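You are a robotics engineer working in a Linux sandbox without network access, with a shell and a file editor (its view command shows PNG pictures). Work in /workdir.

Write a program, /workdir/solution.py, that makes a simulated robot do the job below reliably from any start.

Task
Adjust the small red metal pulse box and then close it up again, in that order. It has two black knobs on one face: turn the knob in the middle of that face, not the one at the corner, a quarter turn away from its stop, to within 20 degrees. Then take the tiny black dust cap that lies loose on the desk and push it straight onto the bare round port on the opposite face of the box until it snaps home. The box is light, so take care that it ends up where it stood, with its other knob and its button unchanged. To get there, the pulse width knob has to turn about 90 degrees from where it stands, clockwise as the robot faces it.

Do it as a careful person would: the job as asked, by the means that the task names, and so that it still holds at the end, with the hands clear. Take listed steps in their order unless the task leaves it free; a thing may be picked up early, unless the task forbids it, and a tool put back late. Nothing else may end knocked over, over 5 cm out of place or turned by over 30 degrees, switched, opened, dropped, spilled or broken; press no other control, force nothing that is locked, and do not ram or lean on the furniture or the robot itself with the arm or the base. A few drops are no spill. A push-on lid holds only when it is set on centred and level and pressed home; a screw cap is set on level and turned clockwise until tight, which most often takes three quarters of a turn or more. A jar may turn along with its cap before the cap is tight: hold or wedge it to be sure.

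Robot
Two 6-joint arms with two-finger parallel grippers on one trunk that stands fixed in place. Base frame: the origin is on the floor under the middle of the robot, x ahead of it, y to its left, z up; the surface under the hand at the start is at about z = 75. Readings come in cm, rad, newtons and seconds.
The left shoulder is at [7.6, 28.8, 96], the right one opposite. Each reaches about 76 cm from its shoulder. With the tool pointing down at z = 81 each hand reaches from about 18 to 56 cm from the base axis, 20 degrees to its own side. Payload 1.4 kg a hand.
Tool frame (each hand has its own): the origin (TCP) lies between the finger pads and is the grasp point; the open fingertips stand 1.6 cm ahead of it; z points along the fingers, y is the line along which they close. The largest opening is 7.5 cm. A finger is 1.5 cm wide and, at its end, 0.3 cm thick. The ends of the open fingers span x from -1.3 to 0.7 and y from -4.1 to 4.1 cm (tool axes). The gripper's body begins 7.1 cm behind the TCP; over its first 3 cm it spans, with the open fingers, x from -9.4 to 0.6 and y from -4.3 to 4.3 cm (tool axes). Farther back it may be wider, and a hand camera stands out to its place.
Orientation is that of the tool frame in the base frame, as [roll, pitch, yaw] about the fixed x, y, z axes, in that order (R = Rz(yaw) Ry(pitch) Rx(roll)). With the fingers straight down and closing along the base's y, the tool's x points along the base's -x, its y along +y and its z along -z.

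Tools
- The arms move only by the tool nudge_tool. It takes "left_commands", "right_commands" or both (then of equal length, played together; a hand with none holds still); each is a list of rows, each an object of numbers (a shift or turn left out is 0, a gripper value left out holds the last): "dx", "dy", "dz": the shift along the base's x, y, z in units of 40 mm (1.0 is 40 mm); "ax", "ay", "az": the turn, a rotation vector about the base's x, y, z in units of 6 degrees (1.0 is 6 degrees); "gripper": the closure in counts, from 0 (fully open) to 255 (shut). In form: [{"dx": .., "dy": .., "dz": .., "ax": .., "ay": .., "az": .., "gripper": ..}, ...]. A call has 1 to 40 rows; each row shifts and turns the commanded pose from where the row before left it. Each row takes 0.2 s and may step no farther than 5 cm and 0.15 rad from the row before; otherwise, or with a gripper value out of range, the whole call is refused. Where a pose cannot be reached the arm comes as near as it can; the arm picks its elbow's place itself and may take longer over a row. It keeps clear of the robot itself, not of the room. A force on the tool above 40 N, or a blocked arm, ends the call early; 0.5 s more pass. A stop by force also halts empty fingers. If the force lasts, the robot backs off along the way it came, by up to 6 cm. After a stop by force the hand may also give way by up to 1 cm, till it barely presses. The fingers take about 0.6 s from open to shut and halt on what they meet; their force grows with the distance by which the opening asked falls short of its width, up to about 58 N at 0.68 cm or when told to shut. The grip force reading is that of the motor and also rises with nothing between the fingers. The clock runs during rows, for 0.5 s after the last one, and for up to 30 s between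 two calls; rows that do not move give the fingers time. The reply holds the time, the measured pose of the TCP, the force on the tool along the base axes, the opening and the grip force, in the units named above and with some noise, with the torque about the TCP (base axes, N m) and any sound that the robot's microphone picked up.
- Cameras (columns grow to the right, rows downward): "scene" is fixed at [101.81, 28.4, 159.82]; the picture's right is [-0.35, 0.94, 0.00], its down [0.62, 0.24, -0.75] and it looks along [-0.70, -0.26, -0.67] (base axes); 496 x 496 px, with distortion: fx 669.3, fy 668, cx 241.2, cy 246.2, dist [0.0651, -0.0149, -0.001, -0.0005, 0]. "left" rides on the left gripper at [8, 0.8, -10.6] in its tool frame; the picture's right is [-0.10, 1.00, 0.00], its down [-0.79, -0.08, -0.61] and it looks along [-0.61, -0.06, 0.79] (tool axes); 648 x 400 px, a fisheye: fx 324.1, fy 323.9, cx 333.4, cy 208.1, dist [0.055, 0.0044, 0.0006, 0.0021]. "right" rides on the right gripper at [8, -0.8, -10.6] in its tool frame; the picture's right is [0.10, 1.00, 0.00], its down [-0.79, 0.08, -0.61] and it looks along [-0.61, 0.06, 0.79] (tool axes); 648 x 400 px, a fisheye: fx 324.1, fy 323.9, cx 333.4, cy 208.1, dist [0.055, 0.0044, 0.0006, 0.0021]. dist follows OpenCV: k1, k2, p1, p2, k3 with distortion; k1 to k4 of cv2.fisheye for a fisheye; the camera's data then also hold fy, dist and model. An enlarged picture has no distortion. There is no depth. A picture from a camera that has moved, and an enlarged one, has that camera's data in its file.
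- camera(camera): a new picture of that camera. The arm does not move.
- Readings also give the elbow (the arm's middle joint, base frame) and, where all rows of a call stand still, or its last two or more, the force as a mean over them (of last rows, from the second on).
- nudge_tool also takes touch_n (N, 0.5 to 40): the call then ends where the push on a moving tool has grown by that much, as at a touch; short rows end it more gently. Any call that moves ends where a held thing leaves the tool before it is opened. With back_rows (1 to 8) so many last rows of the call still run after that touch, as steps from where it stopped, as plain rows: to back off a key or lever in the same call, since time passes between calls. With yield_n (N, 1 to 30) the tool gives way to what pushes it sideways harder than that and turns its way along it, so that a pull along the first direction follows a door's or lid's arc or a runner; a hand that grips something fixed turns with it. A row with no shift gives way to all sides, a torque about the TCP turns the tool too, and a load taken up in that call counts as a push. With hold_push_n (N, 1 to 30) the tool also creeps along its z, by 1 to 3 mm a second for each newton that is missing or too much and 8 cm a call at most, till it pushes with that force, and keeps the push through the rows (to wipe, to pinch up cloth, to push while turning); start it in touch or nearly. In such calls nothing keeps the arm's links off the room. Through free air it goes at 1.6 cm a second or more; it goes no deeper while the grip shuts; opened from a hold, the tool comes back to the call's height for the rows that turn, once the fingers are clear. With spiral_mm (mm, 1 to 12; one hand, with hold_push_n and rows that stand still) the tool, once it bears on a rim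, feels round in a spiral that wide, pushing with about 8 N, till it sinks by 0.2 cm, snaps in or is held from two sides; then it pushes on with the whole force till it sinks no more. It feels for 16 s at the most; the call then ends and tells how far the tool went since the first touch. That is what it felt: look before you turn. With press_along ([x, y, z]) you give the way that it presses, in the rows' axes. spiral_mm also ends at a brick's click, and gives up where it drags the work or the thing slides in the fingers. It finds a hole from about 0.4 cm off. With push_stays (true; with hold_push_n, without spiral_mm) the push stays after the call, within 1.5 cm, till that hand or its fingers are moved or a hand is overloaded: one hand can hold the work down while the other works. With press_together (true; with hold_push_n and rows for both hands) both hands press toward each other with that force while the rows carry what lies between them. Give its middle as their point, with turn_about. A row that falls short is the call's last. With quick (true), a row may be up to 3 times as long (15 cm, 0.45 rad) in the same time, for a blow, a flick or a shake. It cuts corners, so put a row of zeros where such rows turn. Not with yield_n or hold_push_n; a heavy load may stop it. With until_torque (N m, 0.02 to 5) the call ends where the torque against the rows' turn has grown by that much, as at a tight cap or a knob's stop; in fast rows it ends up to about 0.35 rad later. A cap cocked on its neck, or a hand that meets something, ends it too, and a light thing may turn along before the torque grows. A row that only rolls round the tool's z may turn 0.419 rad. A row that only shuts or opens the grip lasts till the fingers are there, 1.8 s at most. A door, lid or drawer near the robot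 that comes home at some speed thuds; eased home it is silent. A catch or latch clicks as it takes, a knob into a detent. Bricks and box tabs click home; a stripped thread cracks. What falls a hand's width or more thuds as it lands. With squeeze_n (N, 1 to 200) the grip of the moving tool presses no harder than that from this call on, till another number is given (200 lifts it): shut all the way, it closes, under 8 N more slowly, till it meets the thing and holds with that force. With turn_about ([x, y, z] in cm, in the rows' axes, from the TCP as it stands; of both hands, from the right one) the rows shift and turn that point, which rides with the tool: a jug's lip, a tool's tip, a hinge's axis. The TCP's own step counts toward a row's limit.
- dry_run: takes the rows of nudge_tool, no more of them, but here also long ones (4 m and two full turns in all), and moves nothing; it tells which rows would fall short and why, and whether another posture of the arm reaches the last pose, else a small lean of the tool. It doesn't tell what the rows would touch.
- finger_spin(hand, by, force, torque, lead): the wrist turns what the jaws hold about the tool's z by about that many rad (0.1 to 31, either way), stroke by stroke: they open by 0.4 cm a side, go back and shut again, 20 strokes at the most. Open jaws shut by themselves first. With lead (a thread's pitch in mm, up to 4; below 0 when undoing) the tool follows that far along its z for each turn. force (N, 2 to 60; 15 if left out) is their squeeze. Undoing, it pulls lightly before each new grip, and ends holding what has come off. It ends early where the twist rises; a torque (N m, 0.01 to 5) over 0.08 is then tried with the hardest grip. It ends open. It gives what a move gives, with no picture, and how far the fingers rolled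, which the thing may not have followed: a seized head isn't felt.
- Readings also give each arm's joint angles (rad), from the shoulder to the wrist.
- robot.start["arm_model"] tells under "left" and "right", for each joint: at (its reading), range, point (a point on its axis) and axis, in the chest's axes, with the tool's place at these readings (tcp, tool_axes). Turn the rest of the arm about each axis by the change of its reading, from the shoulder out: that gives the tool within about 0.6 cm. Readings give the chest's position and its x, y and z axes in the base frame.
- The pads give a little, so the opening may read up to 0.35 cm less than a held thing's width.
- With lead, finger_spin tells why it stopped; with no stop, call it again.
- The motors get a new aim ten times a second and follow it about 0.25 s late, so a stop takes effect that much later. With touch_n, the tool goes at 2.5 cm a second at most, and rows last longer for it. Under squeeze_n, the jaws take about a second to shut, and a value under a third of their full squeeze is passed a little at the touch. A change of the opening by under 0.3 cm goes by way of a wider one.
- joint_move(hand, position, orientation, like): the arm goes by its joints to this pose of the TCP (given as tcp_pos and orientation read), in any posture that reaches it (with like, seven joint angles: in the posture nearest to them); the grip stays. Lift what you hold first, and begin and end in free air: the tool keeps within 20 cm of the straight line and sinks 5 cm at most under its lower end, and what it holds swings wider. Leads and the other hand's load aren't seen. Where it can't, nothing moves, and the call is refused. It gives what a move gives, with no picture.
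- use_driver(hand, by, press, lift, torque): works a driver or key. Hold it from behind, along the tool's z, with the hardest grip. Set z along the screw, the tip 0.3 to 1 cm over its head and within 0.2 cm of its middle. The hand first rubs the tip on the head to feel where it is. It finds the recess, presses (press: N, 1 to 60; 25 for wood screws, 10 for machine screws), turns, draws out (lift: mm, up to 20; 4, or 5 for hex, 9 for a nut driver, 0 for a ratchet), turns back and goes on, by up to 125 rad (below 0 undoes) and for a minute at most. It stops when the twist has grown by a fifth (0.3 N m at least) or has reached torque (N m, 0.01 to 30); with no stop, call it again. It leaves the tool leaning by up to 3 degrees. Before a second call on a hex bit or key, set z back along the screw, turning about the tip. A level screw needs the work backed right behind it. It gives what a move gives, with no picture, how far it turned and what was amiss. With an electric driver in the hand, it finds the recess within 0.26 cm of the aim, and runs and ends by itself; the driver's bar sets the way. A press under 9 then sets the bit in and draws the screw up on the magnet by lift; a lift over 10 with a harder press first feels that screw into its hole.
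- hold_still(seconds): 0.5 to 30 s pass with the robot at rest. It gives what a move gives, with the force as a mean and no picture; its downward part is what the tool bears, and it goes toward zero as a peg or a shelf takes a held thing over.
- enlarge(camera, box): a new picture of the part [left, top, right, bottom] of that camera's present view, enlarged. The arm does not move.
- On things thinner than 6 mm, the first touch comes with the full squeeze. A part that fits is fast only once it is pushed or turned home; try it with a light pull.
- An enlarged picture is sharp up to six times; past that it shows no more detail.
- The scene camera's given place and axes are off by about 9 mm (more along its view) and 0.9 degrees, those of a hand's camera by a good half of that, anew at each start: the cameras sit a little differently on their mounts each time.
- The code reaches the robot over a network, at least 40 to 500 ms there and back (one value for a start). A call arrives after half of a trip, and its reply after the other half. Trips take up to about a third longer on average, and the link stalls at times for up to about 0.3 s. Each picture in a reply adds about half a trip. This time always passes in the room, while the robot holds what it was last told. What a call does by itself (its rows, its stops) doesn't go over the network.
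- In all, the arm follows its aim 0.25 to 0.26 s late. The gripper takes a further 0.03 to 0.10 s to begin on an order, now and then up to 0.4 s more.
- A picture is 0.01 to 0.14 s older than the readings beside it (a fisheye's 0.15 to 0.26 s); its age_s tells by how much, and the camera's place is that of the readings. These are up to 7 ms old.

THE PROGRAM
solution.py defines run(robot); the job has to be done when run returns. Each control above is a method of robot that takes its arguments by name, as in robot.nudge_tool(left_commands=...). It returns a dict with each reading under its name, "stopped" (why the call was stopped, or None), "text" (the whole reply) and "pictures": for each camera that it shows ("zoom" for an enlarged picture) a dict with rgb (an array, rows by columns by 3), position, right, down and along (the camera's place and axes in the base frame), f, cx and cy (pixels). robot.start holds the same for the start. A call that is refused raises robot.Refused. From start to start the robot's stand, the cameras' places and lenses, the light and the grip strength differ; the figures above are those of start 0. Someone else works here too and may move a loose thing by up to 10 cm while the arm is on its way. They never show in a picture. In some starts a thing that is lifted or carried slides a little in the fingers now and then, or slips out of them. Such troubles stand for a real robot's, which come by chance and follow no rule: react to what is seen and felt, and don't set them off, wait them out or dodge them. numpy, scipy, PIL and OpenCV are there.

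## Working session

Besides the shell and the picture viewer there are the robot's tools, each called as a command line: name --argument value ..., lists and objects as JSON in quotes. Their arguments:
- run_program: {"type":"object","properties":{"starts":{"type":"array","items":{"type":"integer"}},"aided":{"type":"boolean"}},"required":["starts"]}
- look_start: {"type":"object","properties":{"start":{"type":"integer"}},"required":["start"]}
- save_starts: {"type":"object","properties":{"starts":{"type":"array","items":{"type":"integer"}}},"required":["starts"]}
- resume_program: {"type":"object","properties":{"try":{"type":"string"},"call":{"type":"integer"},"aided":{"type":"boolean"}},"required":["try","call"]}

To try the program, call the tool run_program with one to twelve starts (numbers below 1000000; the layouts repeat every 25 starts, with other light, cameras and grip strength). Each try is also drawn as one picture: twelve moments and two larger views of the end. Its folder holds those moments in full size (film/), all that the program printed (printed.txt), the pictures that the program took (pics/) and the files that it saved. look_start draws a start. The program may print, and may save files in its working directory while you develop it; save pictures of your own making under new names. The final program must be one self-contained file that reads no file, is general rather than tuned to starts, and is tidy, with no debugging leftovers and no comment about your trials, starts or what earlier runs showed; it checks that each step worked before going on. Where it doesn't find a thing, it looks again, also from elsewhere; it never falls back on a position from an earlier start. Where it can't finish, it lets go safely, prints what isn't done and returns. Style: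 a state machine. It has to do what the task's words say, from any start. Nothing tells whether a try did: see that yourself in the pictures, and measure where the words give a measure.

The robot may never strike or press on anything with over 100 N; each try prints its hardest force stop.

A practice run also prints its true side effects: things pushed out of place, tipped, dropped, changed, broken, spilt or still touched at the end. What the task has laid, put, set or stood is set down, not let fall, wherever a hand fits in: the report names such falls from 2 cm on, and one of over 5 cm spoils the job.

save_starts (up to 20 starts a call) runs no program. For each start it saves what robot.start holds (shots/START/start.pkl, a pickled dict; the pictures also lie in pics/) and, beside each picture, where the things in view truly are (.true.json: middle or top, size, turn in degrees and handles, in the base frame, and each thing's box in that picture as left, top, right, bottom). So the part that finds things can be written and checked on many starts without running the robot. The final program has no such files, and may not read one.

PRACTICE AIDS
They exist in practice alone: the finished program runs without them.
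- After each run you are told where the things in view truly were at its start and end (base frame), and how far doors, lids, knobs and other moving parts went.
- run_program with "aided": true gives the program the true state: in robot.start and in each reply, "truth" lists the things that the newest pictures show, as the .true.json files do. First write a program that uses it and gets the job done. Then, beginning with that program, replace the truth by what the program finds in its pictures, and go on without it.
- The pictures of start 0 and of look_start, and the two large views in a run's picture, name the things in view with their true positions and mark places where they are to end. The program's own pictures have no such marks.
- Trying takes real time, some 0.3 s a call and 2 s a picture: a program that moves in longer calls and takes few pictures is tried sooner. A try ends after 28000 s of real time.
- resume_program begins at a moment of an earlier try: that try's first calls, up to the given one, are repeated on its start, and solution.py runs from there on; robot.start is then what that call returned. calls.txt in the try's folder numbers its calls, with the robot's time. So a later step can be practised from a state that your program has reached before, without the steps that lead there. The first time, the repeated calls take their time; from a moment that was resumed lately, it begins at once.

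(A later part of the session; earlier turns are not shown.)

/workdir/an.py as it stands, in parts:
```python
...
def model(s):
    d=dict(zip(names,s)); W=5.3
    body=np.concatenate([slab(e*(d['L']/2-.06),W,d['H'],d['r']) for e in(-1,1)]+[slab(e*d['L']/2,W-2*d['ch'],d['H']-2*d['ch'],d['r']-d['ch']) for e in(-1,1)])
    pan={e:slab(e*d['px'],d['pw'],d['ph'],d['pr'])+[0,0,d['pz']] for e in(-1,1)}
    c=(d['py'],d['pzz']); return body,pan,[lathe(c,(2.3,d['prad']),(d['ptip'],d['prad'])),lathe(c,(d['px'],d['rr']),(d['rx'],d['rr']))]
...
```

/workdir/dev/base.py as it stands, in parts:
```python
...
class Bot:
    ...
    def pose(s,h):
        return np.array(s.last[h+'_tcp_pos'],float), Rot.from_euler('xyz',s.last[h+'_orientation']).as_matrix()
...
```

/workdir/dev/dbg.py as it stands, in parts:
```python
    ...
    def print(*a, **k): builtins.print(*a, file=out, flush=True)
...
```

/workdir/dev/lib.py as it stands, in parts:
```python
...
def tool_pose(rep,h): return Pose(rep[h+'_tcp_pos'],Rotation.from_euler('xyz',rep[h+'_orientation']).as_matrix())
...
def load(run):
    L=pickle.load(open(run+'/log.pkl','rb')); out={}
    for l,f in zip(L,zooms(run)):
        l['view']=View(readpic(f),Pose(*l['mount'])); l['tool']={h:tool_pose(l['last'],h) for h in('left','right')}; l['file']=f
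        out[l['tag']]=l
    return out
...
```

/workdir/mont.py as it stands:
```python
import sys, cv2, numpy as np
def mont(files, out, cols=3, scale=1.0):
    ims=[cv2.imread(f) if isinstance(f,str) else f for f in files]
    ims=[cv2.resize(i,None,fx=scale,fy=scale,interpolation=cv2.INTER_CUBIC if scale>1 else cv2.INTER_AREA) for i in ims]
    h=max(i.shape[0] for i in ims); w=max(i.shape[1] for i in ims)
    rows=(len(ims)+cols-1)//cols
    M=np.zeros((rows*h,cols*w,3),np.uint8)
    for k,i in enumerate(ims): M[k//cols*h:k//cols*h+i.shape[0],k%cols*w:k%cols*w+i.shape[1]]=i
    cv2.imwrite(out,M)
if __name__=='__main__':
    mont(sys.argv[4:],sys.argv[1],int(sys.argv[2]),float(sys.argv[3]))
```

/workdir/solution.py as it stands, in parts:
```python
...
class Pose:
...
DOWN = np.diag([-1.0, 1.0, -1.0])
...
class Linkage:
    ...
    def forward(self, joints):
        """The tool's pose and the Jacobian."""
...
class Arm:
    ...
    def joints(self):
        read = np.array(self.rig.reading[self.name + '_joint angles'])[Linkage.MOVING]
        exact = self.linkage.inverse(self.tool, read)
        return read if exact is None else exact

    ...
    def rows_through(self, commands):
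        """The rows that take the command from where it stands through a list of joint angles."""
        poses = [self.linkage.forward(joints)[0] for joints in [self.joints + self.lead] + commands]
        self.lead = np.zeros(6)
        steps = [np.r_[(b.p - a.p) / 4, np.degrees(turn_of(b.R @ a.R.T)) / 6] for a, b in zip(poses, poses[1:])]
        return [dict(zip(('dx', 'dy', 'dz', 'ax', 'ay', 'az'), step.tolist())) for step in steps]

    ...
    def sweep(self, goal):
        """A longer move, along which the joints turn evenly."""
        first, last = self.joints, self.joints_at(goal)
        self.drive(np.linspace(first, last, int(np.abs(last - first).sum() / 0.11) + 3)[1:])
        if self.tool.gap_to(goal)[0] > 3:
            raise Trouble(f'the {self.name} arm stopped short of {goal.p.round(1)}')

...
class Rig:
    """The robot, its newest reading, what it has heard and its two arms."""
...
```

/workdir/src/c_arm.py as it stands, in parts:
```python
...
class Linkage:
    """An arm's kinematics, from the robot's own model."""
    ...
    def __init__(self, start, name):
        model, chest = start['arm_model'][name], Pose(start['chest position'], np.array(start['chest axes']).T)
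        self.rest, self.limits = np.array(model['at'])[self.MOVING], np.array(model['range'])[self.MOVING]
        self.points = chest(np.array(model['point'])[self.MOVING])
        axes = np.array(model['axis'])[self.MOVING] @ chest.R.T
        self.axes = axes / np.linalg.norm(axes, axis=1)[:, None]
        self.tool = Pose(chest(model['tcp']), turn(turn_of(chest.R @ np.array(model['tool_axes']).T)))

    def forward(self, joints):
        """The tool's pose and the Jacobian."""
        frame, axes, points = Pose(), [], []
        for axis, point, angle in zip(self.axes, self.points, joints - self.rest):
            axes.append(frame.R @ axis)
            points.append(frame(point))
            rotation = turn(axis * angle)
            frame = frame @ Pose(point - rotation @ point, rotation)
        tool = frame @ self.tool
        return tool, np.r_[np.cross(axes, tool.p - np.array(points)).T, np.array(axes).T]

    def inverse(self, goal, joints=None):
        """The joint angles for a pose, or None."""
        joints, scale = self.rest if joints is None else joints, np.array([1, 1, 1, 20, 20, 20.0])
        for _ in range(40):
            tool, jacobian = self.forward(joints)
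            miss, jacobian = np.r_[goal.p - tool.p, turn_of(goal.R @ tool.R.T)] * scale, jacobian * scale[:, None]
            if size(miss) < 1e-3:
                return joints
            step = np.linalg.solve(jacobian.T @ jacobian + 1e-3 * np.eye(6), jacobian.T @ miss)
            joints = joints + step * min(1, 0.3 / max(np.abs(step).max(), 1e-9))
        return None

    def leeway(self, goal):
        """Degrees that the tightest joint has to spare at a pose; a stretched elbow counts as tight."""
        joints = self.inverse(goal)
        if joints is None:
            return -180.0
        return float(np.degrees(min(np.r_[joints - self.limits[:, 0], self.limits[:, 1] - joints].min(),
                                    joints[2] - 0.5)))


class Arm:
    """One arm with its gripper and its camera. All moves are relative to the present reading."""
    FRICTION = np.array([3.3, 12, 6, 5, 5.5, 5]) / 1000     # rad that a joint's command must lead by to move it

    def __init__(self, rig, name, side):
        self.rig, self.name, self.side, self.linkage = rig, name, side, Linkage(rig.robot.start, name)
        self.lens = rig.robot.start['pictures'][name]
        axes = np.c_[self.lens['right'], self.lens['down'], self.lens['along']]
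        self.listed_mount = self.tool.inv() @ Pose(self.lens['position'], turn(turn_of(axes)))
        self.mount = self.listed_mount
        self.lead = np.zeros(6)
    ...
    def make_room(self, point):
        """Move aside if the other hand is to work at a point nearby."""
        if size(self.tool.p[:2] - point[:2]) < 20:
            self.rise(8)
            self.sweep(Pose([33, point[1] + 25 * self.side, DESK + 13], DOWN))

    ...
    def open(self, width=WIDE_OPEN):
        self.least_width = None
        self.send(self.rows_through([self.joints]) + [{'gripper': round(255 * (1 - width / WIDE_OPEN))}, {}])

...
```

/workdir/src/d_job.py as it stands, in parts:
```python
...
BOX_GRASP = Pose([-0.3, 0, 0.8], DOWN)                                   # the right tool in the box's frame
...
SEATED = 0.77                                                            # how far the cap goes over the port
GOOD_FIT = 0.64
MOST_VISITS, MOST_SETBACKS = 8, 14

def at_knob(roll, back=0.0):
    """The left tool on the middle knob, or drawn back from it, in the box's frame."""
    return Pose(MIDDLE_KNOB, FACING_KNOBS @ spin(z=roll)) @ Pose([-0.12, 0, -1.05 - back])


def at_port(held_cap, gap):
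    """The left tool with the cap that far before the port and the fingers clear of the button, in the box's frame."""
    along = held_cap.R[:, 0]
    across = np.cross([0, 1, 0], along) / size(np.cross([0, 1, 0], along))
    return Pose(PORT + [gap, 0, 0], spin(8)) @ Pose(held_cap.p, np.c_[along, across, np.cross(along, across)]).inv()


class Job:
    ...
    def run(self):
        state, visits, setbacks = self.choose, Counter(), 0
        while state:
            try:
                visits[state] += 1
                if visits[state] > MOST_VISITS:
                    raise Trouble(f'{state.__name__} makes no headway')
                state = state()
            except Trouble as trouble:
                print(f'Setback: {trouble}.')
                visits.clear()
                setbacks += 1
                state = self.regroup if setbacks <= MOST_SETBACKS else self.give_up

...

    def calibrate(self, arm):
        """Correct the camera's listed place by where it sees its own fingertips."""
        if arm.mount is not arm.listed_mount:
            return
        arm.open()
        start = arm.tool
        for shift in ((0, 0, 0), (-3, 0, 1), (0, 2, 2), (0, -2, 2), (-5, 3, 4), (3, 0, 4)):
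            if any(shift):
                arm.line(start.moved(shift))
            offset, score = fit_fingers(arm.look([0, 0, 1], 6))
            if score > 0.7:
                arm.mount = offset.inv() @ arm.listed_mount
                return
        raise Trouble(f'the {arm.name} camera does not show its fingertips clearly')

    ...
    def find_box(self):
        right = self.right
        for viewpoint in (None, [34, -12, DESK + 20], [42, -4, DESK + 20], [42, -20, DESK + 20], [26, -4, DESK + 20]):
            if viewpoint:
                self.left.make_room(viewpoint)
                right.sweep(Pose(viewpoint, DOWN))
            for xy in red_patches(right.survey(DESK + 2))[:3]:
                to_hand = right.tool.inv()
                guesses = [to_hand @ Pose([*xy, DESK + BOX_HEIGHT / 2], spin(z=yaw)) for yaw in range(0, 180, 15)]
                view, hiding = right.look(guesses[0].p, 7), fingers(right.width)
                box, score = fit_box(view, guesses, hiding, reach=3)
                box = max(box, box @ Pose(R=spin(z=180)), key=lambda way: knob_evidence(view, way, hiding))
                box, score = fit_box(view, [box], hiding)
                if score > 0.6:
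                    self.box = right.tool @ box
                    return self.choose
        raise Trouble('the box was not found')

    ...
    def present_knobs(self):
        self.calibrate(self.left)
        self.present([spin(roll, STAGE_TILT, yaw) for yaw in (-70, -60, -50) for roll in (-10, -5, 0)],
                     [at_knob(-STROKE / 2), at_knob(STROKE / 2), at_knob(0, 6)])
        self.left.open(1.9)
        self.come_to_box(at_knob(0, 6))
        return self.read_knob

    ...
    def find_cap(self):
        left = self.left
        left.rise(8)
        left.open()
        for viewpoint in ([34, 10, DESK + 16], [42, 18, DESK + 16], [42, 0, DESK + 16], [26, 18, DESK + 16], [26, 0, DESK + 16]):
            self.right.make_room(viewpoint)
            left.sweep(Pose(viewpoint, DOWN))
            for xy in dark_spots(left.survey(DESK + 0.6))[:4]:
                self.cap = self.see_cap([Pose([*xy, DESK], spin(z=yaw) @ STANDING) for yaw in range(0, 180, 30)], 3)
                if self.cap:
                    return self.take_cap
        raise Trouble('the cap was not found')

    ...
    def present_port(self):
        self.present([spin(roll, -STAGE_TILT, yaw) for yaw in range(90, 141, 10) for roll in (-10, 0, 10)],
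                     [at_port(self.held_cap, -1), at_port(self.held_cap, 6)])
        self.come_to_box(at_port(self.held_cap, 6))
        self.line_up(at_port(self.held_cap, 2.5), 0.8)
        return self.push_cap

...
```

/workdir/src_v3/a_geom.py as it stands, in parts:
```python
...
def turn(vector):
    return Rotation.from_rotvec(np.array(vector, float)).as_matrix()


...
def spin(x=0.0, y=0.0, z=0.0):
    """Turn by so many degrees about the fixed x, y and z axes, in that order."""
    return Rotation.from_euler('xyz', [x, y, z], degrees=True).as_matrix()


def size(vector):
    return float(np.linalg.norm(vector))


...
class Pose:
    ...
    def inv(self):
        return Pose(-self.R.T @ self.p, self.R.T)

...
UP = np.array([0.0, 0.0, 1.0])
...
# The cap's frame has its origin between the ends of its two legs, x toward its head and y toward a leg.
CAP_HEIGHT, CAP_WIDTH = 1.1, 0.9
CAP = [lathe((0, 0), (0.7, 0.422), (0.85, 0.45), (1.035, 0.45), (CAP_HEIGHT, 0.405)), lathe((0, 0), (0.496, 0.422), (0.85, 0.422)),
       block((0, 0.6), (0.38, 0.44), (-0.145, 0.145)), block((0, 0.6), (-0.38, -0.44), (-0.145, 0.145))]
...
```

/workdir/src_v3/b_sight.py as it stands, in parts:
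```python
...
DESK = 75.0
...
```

```bash
cd /workdir && grep -h -E "meet|out of reach" runs/0{18,19,20,21,22}_*/out.txt | cut -c1-260 | sed -e 's/F\[[^]]*\]//' -e 's/left hand out of reach, approached as far as the arm can//' | head -30; echo; for d in runs/02[012]_*; do echo $(basename $d) $(grep '^stage' $d/out.txt | head -1) $(grep -A1 "squeeze_n': 15" $d/out.txt | grep -v '^--' | sed -e 's/.* n[0-9]* \(\[[^]]*\]\).* q\(\[[^]]*\]\).*/\1\2/' | head -2); done; python -c "
import pickle,numpy as np
m=pickle.load(open('shots/0/start.pkl','rb'))['arm_model']['left']; print(np.degrees(m['range']).round()); print(m['point'],m['tcp'])"
```

```text
      .34 t74 l n15 [30.05 -6.55 81.71]  w0.92 g28.6 q[ 70  35 142 -57 110 -74]   : row 11 (row 11: the arm would meet the robot's body; short by 0.0 cm and 0.052 rad)
      .44 t94 l n15 [30.28 -6.64 81.57]  w0.9 g26.9 q[ 69  35 141 -55 110 -81]   : row 11 (row 11: the arm would meet the robot's body; short by 0.1 cm and 0.052 rad)
      .46 t97 l n5 [30.31 -6.61 81.56]  w1.9 g0.1 q[ 69  35 141 -55 110 -81]   : row 1 (row 1: the arm would meet the robot's body; short by 1.2 cm and 0.035 rad)
      .19 t29 l n6 [ 25.49  10.53 103.07]  w7.5 g0.2 q[39  9 84 87 90 39]   : row 4 (row 4: joint 4 at its end (1 is at the shoulder); short by 0.8 cm and 0.0 rad)
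      .80 t170 l n25 [44.25 13.38 80.74]  w0.76 g37.0 q[ 26  43  85  60 110 117]   : row 25 (row 25: joint 6 at its end (1 is at the shoulder); short by 0.4 cm and 0.07 rad)
      .44 t99 l n9 [27.28 -5.91 83.69]  w1.89 g0.1 q[ 73  22 138 -29 113 -57]   : row 5 (row 5: the arm would meet the robot's body; short by 0.4 cm and 0.017 rad)
      .78 t189 l n15 [ 27.92 -12.96  83.55]  w0.9 g28.1 q[ 74  32 124 -30 111 -55]   : row 4 (row 4: the arm would meet the robot's body; short by 0.0 cm and 0.052 rad)
      .88 t206 l n15 [ 28.   -12.92  83.57]  w0.92 g27.4 q[ 74  33 125 -33 112 -57]   : row 7 (row 7: the arm would meet the robot's body; short by 0.0 cm and 0.052 rad)
      .98 t224 l n15 [ 28.18 -12.83  83.4 ]  w0.92 g27.6 q[ 74  33 125 -33 112 -55]   : row 7 (row 7: the arm would meet the robot's body; short by 0.0 cm and 0.052 rad)
      .110 t245 l n15 [ 28.17 -13.09  83.41]  w0.92 g26.8 q[ 74  33 125 -33 112 -56]   : row 7 (row 7: the arm would meet the robot's body; short by 0.1 cm and 0.052 rad)

020_start11 stage [ -5. 35. -50.] 14 17 [38. -5.39 81.14][ 54 33 130 -39 95 -58] [37.97 -5.53 81.07][ 55 37 135 -47 95 -104]
020_start15 stage [ -5. 35. -50.] 16 16 [ 36.37 -10.99 82.68][ 61 36 122 -36 100 -52] [ 36.51 -10.85 82.48][ 62 40 126 -44 101 -98]
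020_start16 stage [ -5. 35. -50.] 13 18 [35.4 -6.24 84.68][ 58 26 135 -41 98 -53] [35.4 -6.1 84.49][ 59 31 139 -51 99 -99]
020_start7 stage [ -5. 35. -50.] 15 16 [37.33 -9.63 82.68][ 57 33 122 -30 93 -61] [37.46 -9.58 82.64][ 57 36 128 -38 93 -107]
021_start15 stage [ -5. 35. -50.] 16 16 [ 36.34 -11.25 82.73][ 61 36 121 -34 99 -55] [ 36.25 -11.13 82.52][ 62 39 126 -43 100 -101]
021_start17 stage [ -5. 35. -50.] 14 18 [35.91 -6.49 83.04][ 59 31 134 -44 100 -61] [35.85 -6.45 82.83][ 59 36 138 -54 99 -108]
021_start19 stage [ -5. 35. -50.] 13 17 [37.69 -5.87 83.8 ][ 53 27 130 -32 89 -58] [37.65 -5.91 83.83][ 54 30 135 -40 90 -105]
021_start20 stage [ -5. 35. -50.] 13 18 [36.24 -5.81 82.9 ][ 57 29 132 -38 98 -54] [36.25 -5.74 82.75][ 58 34 137 -47 99 -100]
021_start21 stage [ -5. 35. -50.] 14 18 [36.53 -6.45 82.69][ 56 31 133 -44 94 -59] [36.45 -6.44 82.66][ 57 36 138 -53 94 -105]
021_start7 stage [ -5. 35. -50.] 15 16 [37.29 -9.67 82.87][ 57 33 122 -31 94 -59] [37.36 -9.47 82.69][ 58 36 128 -40 94 -105]
022_start1 stage [ -5. 35. -50.] 16 16 [ 35.98 -11.05 83.28][ 62 34 121 -32 102 -50] [ 36.03 -10.99 83.14][ 63 38 125 -40 103 -97]
022_start2 stage [ -5. 35. -50.] 13 19 [35.43 -5.69 82.73][ 58 30 136 -46 98 -52] [35.44 -5.6 82.67][ 59 35 140 -55 100 -98]
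022_start3 stage [-10. 35. -50.] 25 25 [ 28.11 -12.87 83.56][ 73 31 123 -28 111 -47] [ 27.92 -12.96 83.55][ 74 32 124 -30 111 -55]
022_start4 stage [ -5. 35. -50.] 15 17 [36.9 -9.32 82.63][ 57 32 123 -28 92 -63] [37.13 -9.2 82.59][ 57 35 129 -37 92 -110]
022_start5 stage [ -5. 35. -50.] 14 17 [36.59 -5.92 82.41][ 55 30 133 -42 95 -52] [36.68 -5.91 82.25][ 57 35 137 -51 95 -98]
022_start6 stage [-10. 35. -50.] 21 21 [31.74 -5.04 81.66][ 64 28 138 -40 106 -44] [31.73 -5.05 81.54][ 66 33 142 -49 107 -90]
022_start8 stage [ -5. 35. -50.] 13 18 [37.51 -4.96 83.27][ 53 27 130 -31 94 -51] [37.5 -4.97 83.15][ 55 31 135 -40 95 -97]
022_start9 stage [-10. 35. -50.] 21 21 [32.74 -5.13 80.86][ 60 29 139 -45 97 -49] [32.86 -5.19 80.7 ][ 61 35 142 -54 98 -95]
[[-148.  173.]
 [ -88.  118.]
 [   0.    0.]
 [   2.  175.]
 [ -88.   88.]
 [   2.  178.]
 [-118.  118.]]
[[6.0, 30.0, -4.09], [7.63, 28.84, 0.0], [7.63, 28.84, 0.0], [16.49, 22.55, 24.06], [36.78, 8.13, 19.98], [40.04, 5.83, 12.6], [36.84, 8.12, 9.05]] [32.54, 8.12, -4.09]
```

```bash
cd /workdir && cat > /tmp/map.py <<'E'

def run(robot):
    rig = Rig(robot)
    for arm in (rig.left, rig.right):
        other = rig.right if arm is rig.left else rig.left
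        other.sweep(Pose([30, 35 * other.side, 95], DOWN))
        for q3 in (-40, 50):
            base = np.radians([10, 25, 100 if q3 > 0 else 125, q3, 90, 0])
            arm.sweep(arm.linkage.forward(base)[0])
            print(arm.name, q3, np.degrees(arm.joints).round())
            for q4 in (20, 35, 50, 60, 70, 80, 100, 105, 110, 115, 120, 130, 145):
                row = ''
                for q5 in range(-110, 111, 20):
                    q = arm.joints.copy(); q[4:] = np.radians([q4, q5])
                    rows = arm.rows_through(list(np.linspace(arm.joints, q, 7)[1:]))
                    t = robot.dry_run(**{arm.name + '_commands': rows})['text']
                    row += ' X' if 'body' in t else ' ?' if 'short' in t else ' .'
                print(f'{q4:4d}', row)
    print(t)
E
cat src/[a-c]_*.py /tmp/map.py > solution.py
```

```text
(no output)
```

run_program --starts '[0]' --aided true

```text
start 0: the program ran to its end; ended at 81 s after 630 calls; force stops 0; side effects: none; picture: runs/023_start0/film.png
truly, at the start (base frame, cm): pulse width knob middle [30.8, -8.0, 76.2], turned to 0.0 degrees (shut 0.0, open 270.0); pulse box fibre port middle [36.3, -9.8, 76.2], turned 90.0 degrees; green plug middle [39.0, 5.9, 75.3], turned -143.0 degrees; gate transformer board middle [32.9, -0.7, 76.4], turned -5.0 degrees; transformer wire middle [37.6, 1.5, 75.3]; transformer wire middle [37.8, 1.4, 75.3]; driver dust cap middle [41.0, 1.2, 75.8], turned -89.0 degrees; driver board middle [44.5, 1.0, 76.0], turned 1.0 degrees; pulse box dust cap middle [47.0, 10.0, 75.5], turned 180.0 degrees; red pulse box middle [33.5, -8.1, 76.1], turned 0.0 degrees; pulse rate knob middle [30.9, -6.4, 76.2], turned to 0.0 degrees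 (shut 0.0, open 270.0); 4A gate lead plug middle [49.8, 0.3, 75.3], turned 160.0 degrees; 3A gate lead plug middle [50.3, -1.0, 75.3], turned 137.0 degrees; 2A gate lead plug middle [52.3, -1.3, 75.3], turned -38.0 degrees; 1A gate lead plug middle [52.1, -3.0, 75.3], turned 155.0 degrees; audio jack plug middle [52.9, -3.5, 76.0], turned -5.0 degrees
truly, at the end (base frame, cm): pulse width knob middle [30.8, -8.0, 76.2], turned to 0.0 degrees (shut 0.0, open 270.0); pulse box fibre port middle [36.3, -9.8, 76.2], turned 90.0 degrees; red pulse box middle [33.5, -8.1, 76.1], turned 0.0 degrees; pulse rate knob middle [30.9, -6.4, 76.2], turned to 0.0 degrees (shut 0.0, open 270.0); yellow-ringed fibre plug's bayonet sleeve middle [56.2, -12.6, 75.9], turned to 0.0 degrees (shut 90.0, open 0.0); yellow-ringed fibre plug middle [57.4, -12.4, 75.8], turned 96.0 degrees; white phono tail middle [54.4, -7.6, 75.5]; red phono tail middle [54.6, -7.4, 75.5]; black audio lead middle [56.5, -8.4, 75.2]; orange fibre lead middle [56.6, -7.8, 75.4]; audio lead splitter middle [57.2, -8.3, 75.2], turned -73.0 degrees; gate transformer board middle [32.9, -0.7, 76.4], turned -5.0 degrees; audio jack plug middle [52.9, -3.5, 76.0], turned -5.0 degrees; 1A gate lead plug middle [52.1, -3.0, 75.3], turned 155.0 degrees; driver dust cap middle [41.0, 1.2, 75.8], turned -89.0 degrees; white phono plug middle [54.5, -3.5, 75.9], turned -26.0 degrees
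truly, parts that move: pulse width knob turns from 0 (shut) to 270 (open) degrees: 0 at the start, 0 to 0 on the way, 0 at the end; pulse rate knob turns from 0 (shut) to 270 (open) degrees: 0 at the start, 0 to 0 on the way, 0 at the end; yellow-ringed fibre plug's bayonet sleeve turns from 90 (shut) to 0 (open) degrees: 0 at the start, 0 to 0 on the way, 0 at the end; plain fibre plug's bayonet sleeve turns from 90 (shut) to 0 (open) degrees: -0 at the start, -0 to -0 on the way, -0 at the end
left -40 [ 10.  25. 125. -40.  90.   0.]
  20  . . . . . . . . . . . .
  35  . . . . . . . . . . . .
  50  . . . . . . . . . . . .
  60  . . . . . . . . . . . .
  70  . . . . . . . . . . . .
  80  . . . . . . . . . . . .
 100  . . . . . . . . . . . .
 105  . . . . . . . . . . . .
 110  . . . . . . . . . . . .
 115  . . . . . . . . . . . .
 120  . . . . . . . . . . . .
 130  . . . . . . . . . . . .
 145  . . . . . . . . . . . .
left 50 [ 10.  25. 101.  49.  90.  -0.]
  20  . . . . . . . . . . . .
  35  . . . . . . . . . . . .
  50  . . . . . . . . . . . .
  60  . . . . . . . . . . . .
  70  . . . . . . . . . . . .
  80  . . . . . . . . . . . .
 100  . . . . . . . . . . . .
 105  . . . . . . . . . . . .
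 110  . . . . . . . . . . . .
 115  . . . . . . . . . . . .
 120  . . . . . . . . . . . .
 130  . . . . . . . . . . . .
 145  . . . . . . . . . . . .
right -40 [ 10.  25. 125. -39.  90.  -0.]
  20  . . . . . . . . . . . .
  35  . . . . . . . . . . . .
  50  . . . . . . . . . . . .
  60  . . . . . . . . . . . .
  70  . . . . . . . . . . . .
  80  . . . . . . . . . . . .
 100  . . . . . . . . . . . .
 105  . . . . . . . . . . . .
 110  . . . . . . . . . . . .
 115  . . . . . . . . . . . .
 120  . . . . . . . . . . . .
 130  . . . . . . . . . . . .
 145  . . . . . . . . . . . .
right 50 [ 10.  25. 101.  49.  90.   1.]
  20  . . . . . . . . . . . .
  35  . . . . . . . . . . . .
  50  . . . . . . . . . . . .
  60  . . . . . . . . . . . .
  70  . . . . . . . . . . . .
  80  . . . . . . . . . . . .
 100  . . . . . . . . . . . .
 105  . . . . . . . . . . . .
 110  . . . . . . . . . . . .
 115  . . . . . . . . . . . .
 120  . . . . . . . . . . . .
 130  . . . . . . . . . . . .
 145  . . . . . . . . . . . .
every row is in reach
```

```bash
cd /workdir && cat > /tmp/g.py <<'E'
import sys; exec(open('/workdir/dev/lib.py').read())
np.set_printoptions(precision=1,suppress=True,linewidth=200)
st=pickle.load(open('/workdir/shots/0/start.pkl','rb')); L,R=Linkage(st,'left'),Linkage(st,'right')
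def pts(lk,q):
    q=np.radians(q); frame=Pose(); P=[]
    for axis,point,angle in zip(lk.axes,lk.points,q-lk.rest):
        P.append(frame(point)); r=turn(axis*angle); frame=frame@Pose(point-r@point,r)
    t=frame@lk.tool
    return dict(elbow=P[2],w1=P[3],w2=P[4],w3=P[5],cam=t([8,.8,-10.6]),back=t([-9,0,-9]),tcp=t.p)
for tag,q in [('X',[70,35,142,-57,110,-74]),('X',[69,35,141,-55,110,-81]),('X',[73,22,138,-29,113,-57]),('X',[74,32,124,-30,111,-55]),('X',[74,33,125,-33,112,-57]),('ok',[74,28,127,-29,112,-40]),('ok',[73,31,123,-28,111,-47]),('ok',[77,9,144,-21,115,-54]),('ok',[66,33,142,-49,107,-90]),('ok',[63,38,125,-40,103,-97])]:
    p=pts(L,q); print(tag,*[f'{k}{v}r{size(v[:2]):.1f}' for k,v in p.items() if k in('w1','w2','cam','back')])
print(pts(R,[12,44,101,62,66,53]))
E
python /tmp/g.py
```

```text
X w1[14.4  7.  93.5]r16.0 w2[17.2 -0.8 93.2]r17.3 cam[29.2  5.6 86.7]r29.7 back[17.9 -7.2 86.5]r19.3
X w1[14.9  6.8 93.6]r16.4 w2[17.9 -1.  93.2]r17.9 cam[30.2  5.2 88. ]r30.6 back[18.4 -7.  85.9]r19.7
X w1[13.6  5.2 99.5]r14.5 w2[16.  -2.6 97.6]r16.2 cam[26.1  6.3 89.2]r26.9 back[17.  -8.  90.9]r18.8
X w1[14.7 -0.2 98.4]r14.7 w2[17.  -8.2 97.3]r18.9 cam[27.3 -0.4 87.8]r27.3 back[ 17.9 -14.3  91.2]r22.9
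X w1[14.6  0.1 97.7]r14.6 w2[16.9 -7.9 96.7]r18.7 cam[27.5 -0.2 87.5]r27.5 back[ 17.9 -14.   90.6]r22.7
ok w1[14.3  1.  99.6]r14.4 w2[16.6 -7.  98.5]r18.0 cam[24.9  1.3 86.6]r24.9 back[ 18.5 -13.1  93.3]r22.7
ok w1[15.3 -0.4 99.2]r15.3 w2[17.7 -8.3 98.1]r19.6 cam[26.8 -0.1 87.2]r26.8 back[ 19.2 -14.4  92.5]r24.0
ok w1[ 11.1   8.  103. ]r13.7 w2[ 12.9   0.  100.9]r12.9 cam[23.3  8.9 92.4]r24.9 back[14.  -5.3 94.3]r15.0
ok w1[16.   7.6 94.2]r17.7 w2[19.4  0.  93.1]r19.4 cam[31.7  5.7 89.3]r32.3 back[19.3 -5.1 84.8]r19.9
ok w1[20.1  2.2 95.1]r20.3 w2[24.  -5.2 94.4]r24.5 cam[36.5 -0.8 91.3]r36.6 back[ 23.6 -10.6  86. ]r25.9
{'elbow': array([ 25.9, -25.8, 115. ]), 'w1': array([ 44.4, -21.8,  98.4]), 'w2': array([ 44.6, -21.8,  90. ]), 'w3': array([ 39.4, -21.4,  88.9]), 'cam': array([ 32.2, -12.2,  93.7]), 'back': array([ 39.9, -23.1,  83. ]), 'tcp': array([ 30.7, -14.6,  80.7])}
```

```bash
cd /workdir && python - <<'E'
p='src/a_geom.py'; s=open(p).read()
s=s.replace("CAP_HEIGHT, CAP_WIDTH = 1.1, 0.9\n","CAP_WIDTH = 0.9\n").replace("(CAP_HEIGHT, 0.405)","(1.1, 0.405)")
open(p,'w').write(s)
p='src/c_arm.py'; s=open(p).read()
old=s[s.index("    def forward("):s.index("    def inverse(")]
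new='''    def chain(self, joints):
        """The tool's pose, the joints' axes and a point on each axis."""
        frame, axes, points = Pose(), [], []
        for axis, point, angle in zip(self.axes, self.points, joints - self.rest):
            axes.append(frame.R @ axis)
            points.append(frame(point))
            rotation = turn(axis * angle)
            frame = frame @ Pose(point - rotation @ point, rotation)
        return frame @ self.tool, np.array(axes), np.array(points)

    def forward(self, joints):
        """The tool's pose and the Jacobian."""
        tool, axes, points = self.chain(joints)
        return tool, np.r_[np.cross(axes, tool.p - points).T, axes.T]

'''
s=s.replace(old,new)
old=s[s.index("    def leeway("):s.index("\n\nclass Arm")]
new='''    def leeway(self, goal):
        """Degrees that the tightest joint has to spare at a pose.

        A stretched elbow counts as tight, and so does a wrist that comes close to the trunk.
        """
        joints = self.inverse(goal)
        if joints is None:
            return -180.0
        spare = np.r_[joints - self.limits[:, 0], self.limits[:, 1] - joints, joints[2] - 0.5]
        x, y, z = self.chain(joints)[2][3] - self.chest
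        return min(np.degrees(spare.min()), 5 * (size([x, y, max(z + 6, 0)]) - 17))
'''
s=s.replace(old,new)
s=s.replace("        self.points = chest(np.array(model['point'])[self.MOVING])\n","        self.chest, self.points = chest.p, chest(np.array(model['point'])[self.MOVING])\n")
open(p,'w').write(s)
E
cat > dev/reach2.py <<'E'
import sys; exec(open('/workdir/dev/lib.py').read()); exec(open('/workdir/src/d_job.py').read())
st=pickle.load(open('/workdir/shots/0/start.pkl','rb')); L,R=Linkage(st,'left'),Linkage(st,'right')
hb=BOX_GRASP.inv()
L0=pickle.load(open('/workdir/runs/021_start7/log.pkl','rb')); hc=[Pose(*l['fits'][-1][1:3]) for l in L0 if 'see_held_cap' in l['where']][0]
for x,y in ((33.5,-8.1),(38.5,-8.1),(38.5,-13.1),(30.3,-14.5),(25,-8),(27,-16),(33,-18),(42,-20),(46,-13),(28,0)):
    home=Pose([x,y,76.1])
    def best(att,works): return max((round(min([R.leeway(b@hb.inv())]+[L.leeway(b@t) for t in works])),a) for a in att for b in [Pose(home.p+3.9*UP,spin(*a))])
    K=[at_knob(-23),at_knob(23),at_knob(0,6)]
    print(x,y,'knob',*[best([(r,35,w) for r in(-15,-10,-5,0,5)],K) for w in(-90,-80,-70,-60,-50,-40)],'port',best([(r,-35,w) for w in range(80,141,10) for r in(-10,0,10)],[at_port(hc,-1),at_port(hc,6)]))
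E
python dev/reach2.py
```

```text
33.5 -8.1 knob (-95, (0, 35, -90)) (0, (-15, 35, -80)) (10, (-15, 35, -70)) (20, (-15, 35, -60)) (10, (0, 35, -50)) (1, (-10, 35, -40)) port (22, (0, -35, 120))
38.5 -8.1 knob (-90, (0, 35, -90)) (-5, (-15, 35, -80)) (6, (-15, 35, -70)) (11, (-15, 35, -60)) (14, (-5, 35, -50)) (16, (0, 35, -40)) port (18, (0, -35, 120))
38.5 -13.1 knob (-96, (0, 35, -90)) (-1, (-15, 35, -80)) (9, (-15, 35, -70)) (13, (-10, 35, -60)) (16, (-5, 35, -50)) (14, (0, 35, -40)) port (18, (10, -35, 110))
30.3 -14.5 knob (-105, (0, 35, -90)) (8, (-15, 35, -80)) (12, (-10, 35, -70)) (1, (-15, 35, -60)) (-8, (-15, 35, -50)) (-13, (-15, 35, -40)) port (21, (10, -35, 110))
25 -8 knob (-106, (0, 35, -90)) (9, (-15, 35, -80)) (9, (-5, 35, -70)) (-2, (5, 35, -60)) (-15, (5, 35, -50)) (-26, (-15, 35, -40)) port (14, (0, -35, 110))
27 -16 knob (-110, (0, 35, -90)) (10, (-15, 35, -80)) (-2, (-5, 35, -70)) (-13, (-10, 35, -60)) (-20, (-15, 35, -50)) (-23, (-15, 35, -40)) port (26, (0, -35, 110))
33 -18 knob (-105, (0, 35, -90)) (7, (-15, 35, -80)) (16, (-15, 35, -70)) (10, (-10, 35, -60)) (3, (-15, 35, -50)) (1, (-15, 35, -40)) port (19, (10, -35, 100))
42 -20 knob (-99, (0, 35, -90)) (1, (-15, 35, -80)) (7, (-15, 35, -70)) (9, (-5, 35, -60)) (12, (0, 35, -50)) (10, (5, 35, -40)) port (12, (10, -35, 100))
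46 -13 knob (-89, (0, 35, -90)) (-6, (-15, 35, -80)) (-1, (-10, 35, -70)) (3, (-5, 35, -60)) (4, (0, 35, -50)) (0, (5, 35, -40)) port (11, (10, -35, 110))
28 0 knob (-88, (0, 35, -90)) (-3, (-15, 35, -80)) (1, (-10, 35, -70)) (1, (-15, 35, -60)) (5, (-15, 35, -50)) (6, (5, 35, -40)) port (4, (10, -35, 110))
```

```bash
cd /workdir && python - <<'E'
p='src/d_job.py'; s=open(p).read()
s=s.replace("for yaw in (-70, -60, -50) for roll","for yaw in range(-80, -49, 10) for roll")
s=s.replace("for yaw in range(90, 141, 10) for roll","for yaw in range(100, 131, 10) for roll")
open(p,'w').write(s)
E
cat > dev/capcands.py <<'E'
import sys; exec(open('/workdir/dev/lib.py').read())
np.set_printoptions(precision=1,suppress=True,linewidth=200)
for pre in sys.argv[1:]:
  for run in sorted(glob.glob('/workdir/runs/'+pre+'*')):
    L=pickle.load(open(run+'/log.pkl','rb')); o=[]
    for l in L:
        f=[x for x in l['fits'] if x[0]=='cap']
        if f and ('find_cap' in l['where'] or ('start9' in run and '022' in run and 'track_cap' in l['where'])):
            m=max(f,key=lambda x:x[3]); o.append(f"{l['tag']}{'F' if 'find_cap' in l['where'] else 'T'}{tool_pose(l['last'],'left')(m[1])}{m[3]:.2f}")
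    print(run.split('/')[-1],*o[:22])
E
python dev/capcands.py 020 021 022
```

```text
020_start11 68F[51.7 10.1 73.8]1.00
020_start15 63F[52.1  5.  74.9]0.99
020_start16 61F[52.5  8.2 75.8]1.00
020_start7 80F[52.2  5.4 74.4]0.98
021_start15 63F[52.  5. 75.]0.99
021_start17 62F[52.   8.6 75. ]0.99
021_start19 62F[52.8  9.6 74.9]0.99
021_start20 67F[52.2 10.  74.9]1.00
021_start21 60F[52.1  9.3 74.8]1.00
021_start7 63F[52.3  5.4 74.5]0.98
022_start1 59F[52.6  5.2 75.3]0.98
022_start2 66F[52.2 10.2 75.3]1.00 95F[44.2 13.5 75.2]0.85
022_start3 148F[47.4  9.3 74.9]0.96
022_start4 76F[51.6  5.4 74.4]1.00
022_start5 60F[52.   9.9 74.9]0.99
022_start6 69F[46.8 11.1 74.6]1.00
022_start8 67F[52.3 10.1 74.9]1.00
022_start9 64F[46.8 11.5 74.4]1.00 67T[47.2 10.7 74.6]1.00 69T[47.2 10.5 74.7]1.00 71T[47.2 10.5 74.7]0.98 73T[47.2 10.5 74.6]0.99 87F[31.4 -0.9 73.4]0.40 88F[44.3  5.3 76.2]0.41 89F[43.3  6.8 74.1]0.62 90F[ 51.5 -18.1  72.8]0.31 93F[44.8  3.4 76.8]0.43 94F[ 55.7 -46.   71.9]0.00 95F[43.2  5.9 73.7]0.66 98T[43.4  5.8 74.3]0.51 107F[31.3 -1.2 73.2]0.45 108F[43.3  6.6 73.9]0.63 109F[44.1  5.2 76.2]0.39 110F[41.6  2.  72.5]0.42 113F[43.3  5.9 73.6]0.68 116T[43.8  6.  74.2]0.41 125F[31.1 -0.8 74. ]0.36 126F[43.3  6.7 74.1]0.63 127F[44.2  5.3 76.4]0.40
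```

```bash
cd /workdir && python - <<'E'
def sub(p,*pairs):
    s=open(p).read()
    for a,b in pairs:
        assert s.count(a)==1,(p,a,s.count(a))
        s=s.replace(a,b)
    open(p,'w').write(s)
sub('src/d_job.py',
("""        for viewpoint in (None, [34, -12, DESK + 20], [42, -4, DESK + 20], [42, -20, DESK + 20], [26, -4, DESK + 20]):
            if viewpoint:
                self.left.make_room(viewpoint)
                right.sweep(Pose(viewpoint, DOWN))
""","""        for viewpoint in [None] + VIEWPOINTS:
            if viewpoint:
                self.look_from(viewpoint, right, self.left)
"""),
("""        for viewpoint in ([34, 10, DESK + 16], [42, 18, DESK + 16], [42, 0, DESK + 16], [26, 18, DESK + 16], [26, 0, DESK + 16]):
            self.right.make_room(viewpoint)
            left.sweep(Pose(viewpoint, DOWN))
""","""        for viewpoint in VIEWPOINTS:
            self.look_from(viewpoint, left, self.right)
"""),
("""    def calibrate(self, arm):
""","""    def look_from(self, viewpoint, arm, other):
        ahead, aside = viewpoint
        place = [ahead, aside * arm.side, DESK + 16]
        other.make_room(place)
        arm.sweep(Pose(place, DOWN))

    def calibrate(self, arm):
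"""),
("GOOD_FIT = 0.64\n","VIEWPOINTS = [(34, 10), (42, 18), (35, -2), (26, 18), (26, 0)]           # ahead, and to a hand's own side\nGOOD_FIT = 0.64\n"),
("            except Trouble as trouble:\n","            except (Trouble, ValueError, cv2.error) as trouble:\n"),
)
E
awk 'length>120 && !/#DEV$/ {print FILENAME":"FNR": "length": "$0}' src/*.py
```

```text
src/a_geom.py:101: 121:     shell = np.r_[ball + [0.471, 0.196, 1.471], ball + [0.471, 0.548, -0.529], [[-0.5, 0.196, 1.5], [-2.4, 0.196, -0.4]]]
src/a_geom.py:109: 128:     return [(part + [0, opening / 2, 0]) * [1, side, 1] for side in (-1, 1) for part in (np.r_[tip, waist], np.r_[waist, root])]
src/a_geom.py:124: 124: CAP = [lathe((0, 0), (0.7, 0.422), (0.85, 0.45), (1.035, 0.45), (1.1, 0.405)), lathe((0, 0), (0.496, 0.422), (0.85, 0.422)),
src/b_sight.py:247: 126:     _, _, stats, middles = cv2.connectedComponentsWithStats(cv2.morphologyEx(mask, cv2.MORPH_OPEN, np.ones((9, 9), np.uint8)))
src/c_arm.py:77: 129:         return Pose(reading[self.name + '_tcp_pos'], Rotation.from_euler('xyz', reading[self.name + '_orientation']).as_matrix())
src/c_arm.py:112: 121:         """Go through a list of joint angles. Each joint that moves is led by its friction; the others are left slack."""
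src/c_arm.py:149: 122:         """Move a point of the hand: along a way and about itself with the whole arm, across the way with the wrist alone.
src/c_arm.py:163: 123:         self.drive(np.linspace(joints, joints + change, int(max(np.abs(change).max() / 0.04, abs(advance) / 0.4)) + 3)[1:])
src/d_job.py:94: 128:         steps = {'turning the knob': self.knob_turned, 'pushing the cap on': self.cap_on, 'putting the box back': self.box_home}
src/d_job.py:104: 131:         score = max(fit_cap(view, seat @ Pose(R=spin(roll)), (0.08, 0.08, 0.08, 20, 2, 2), hiding)[1] for roll in (0, 45, 90, 135))
src/d_job.py:329: 133:         left.drive([left.joints_at(start @ pivot @ Pose(R=spin(z=angle)) @ pivot.inv()) for angle in np.linspace(0, stroke, 16)[1:]])
src/d_job.py:359: 121:             cap, score = max((fit_cap(view, guess @ Pose([slip, 0, 0]), (0.1, 0.1, 0.1, 20, 5, 5), fingertips(CAP_WIDTH))
src/d_job.py:382: 123:             return Pose(self.cap([0.66 + above, 0, 0]), turn(np.cross(UP, self.cap.R[:, 0])) @ attitude) @ Pose(-FINGERTIP)
src/d_job.py:459: 127:             left.guide(self.held_cap.p, -box.R[:, 1:] @ np.where(np.abs(aside) > 0.03, aside, 0), -box.R[:, 0], advance, twist)
```

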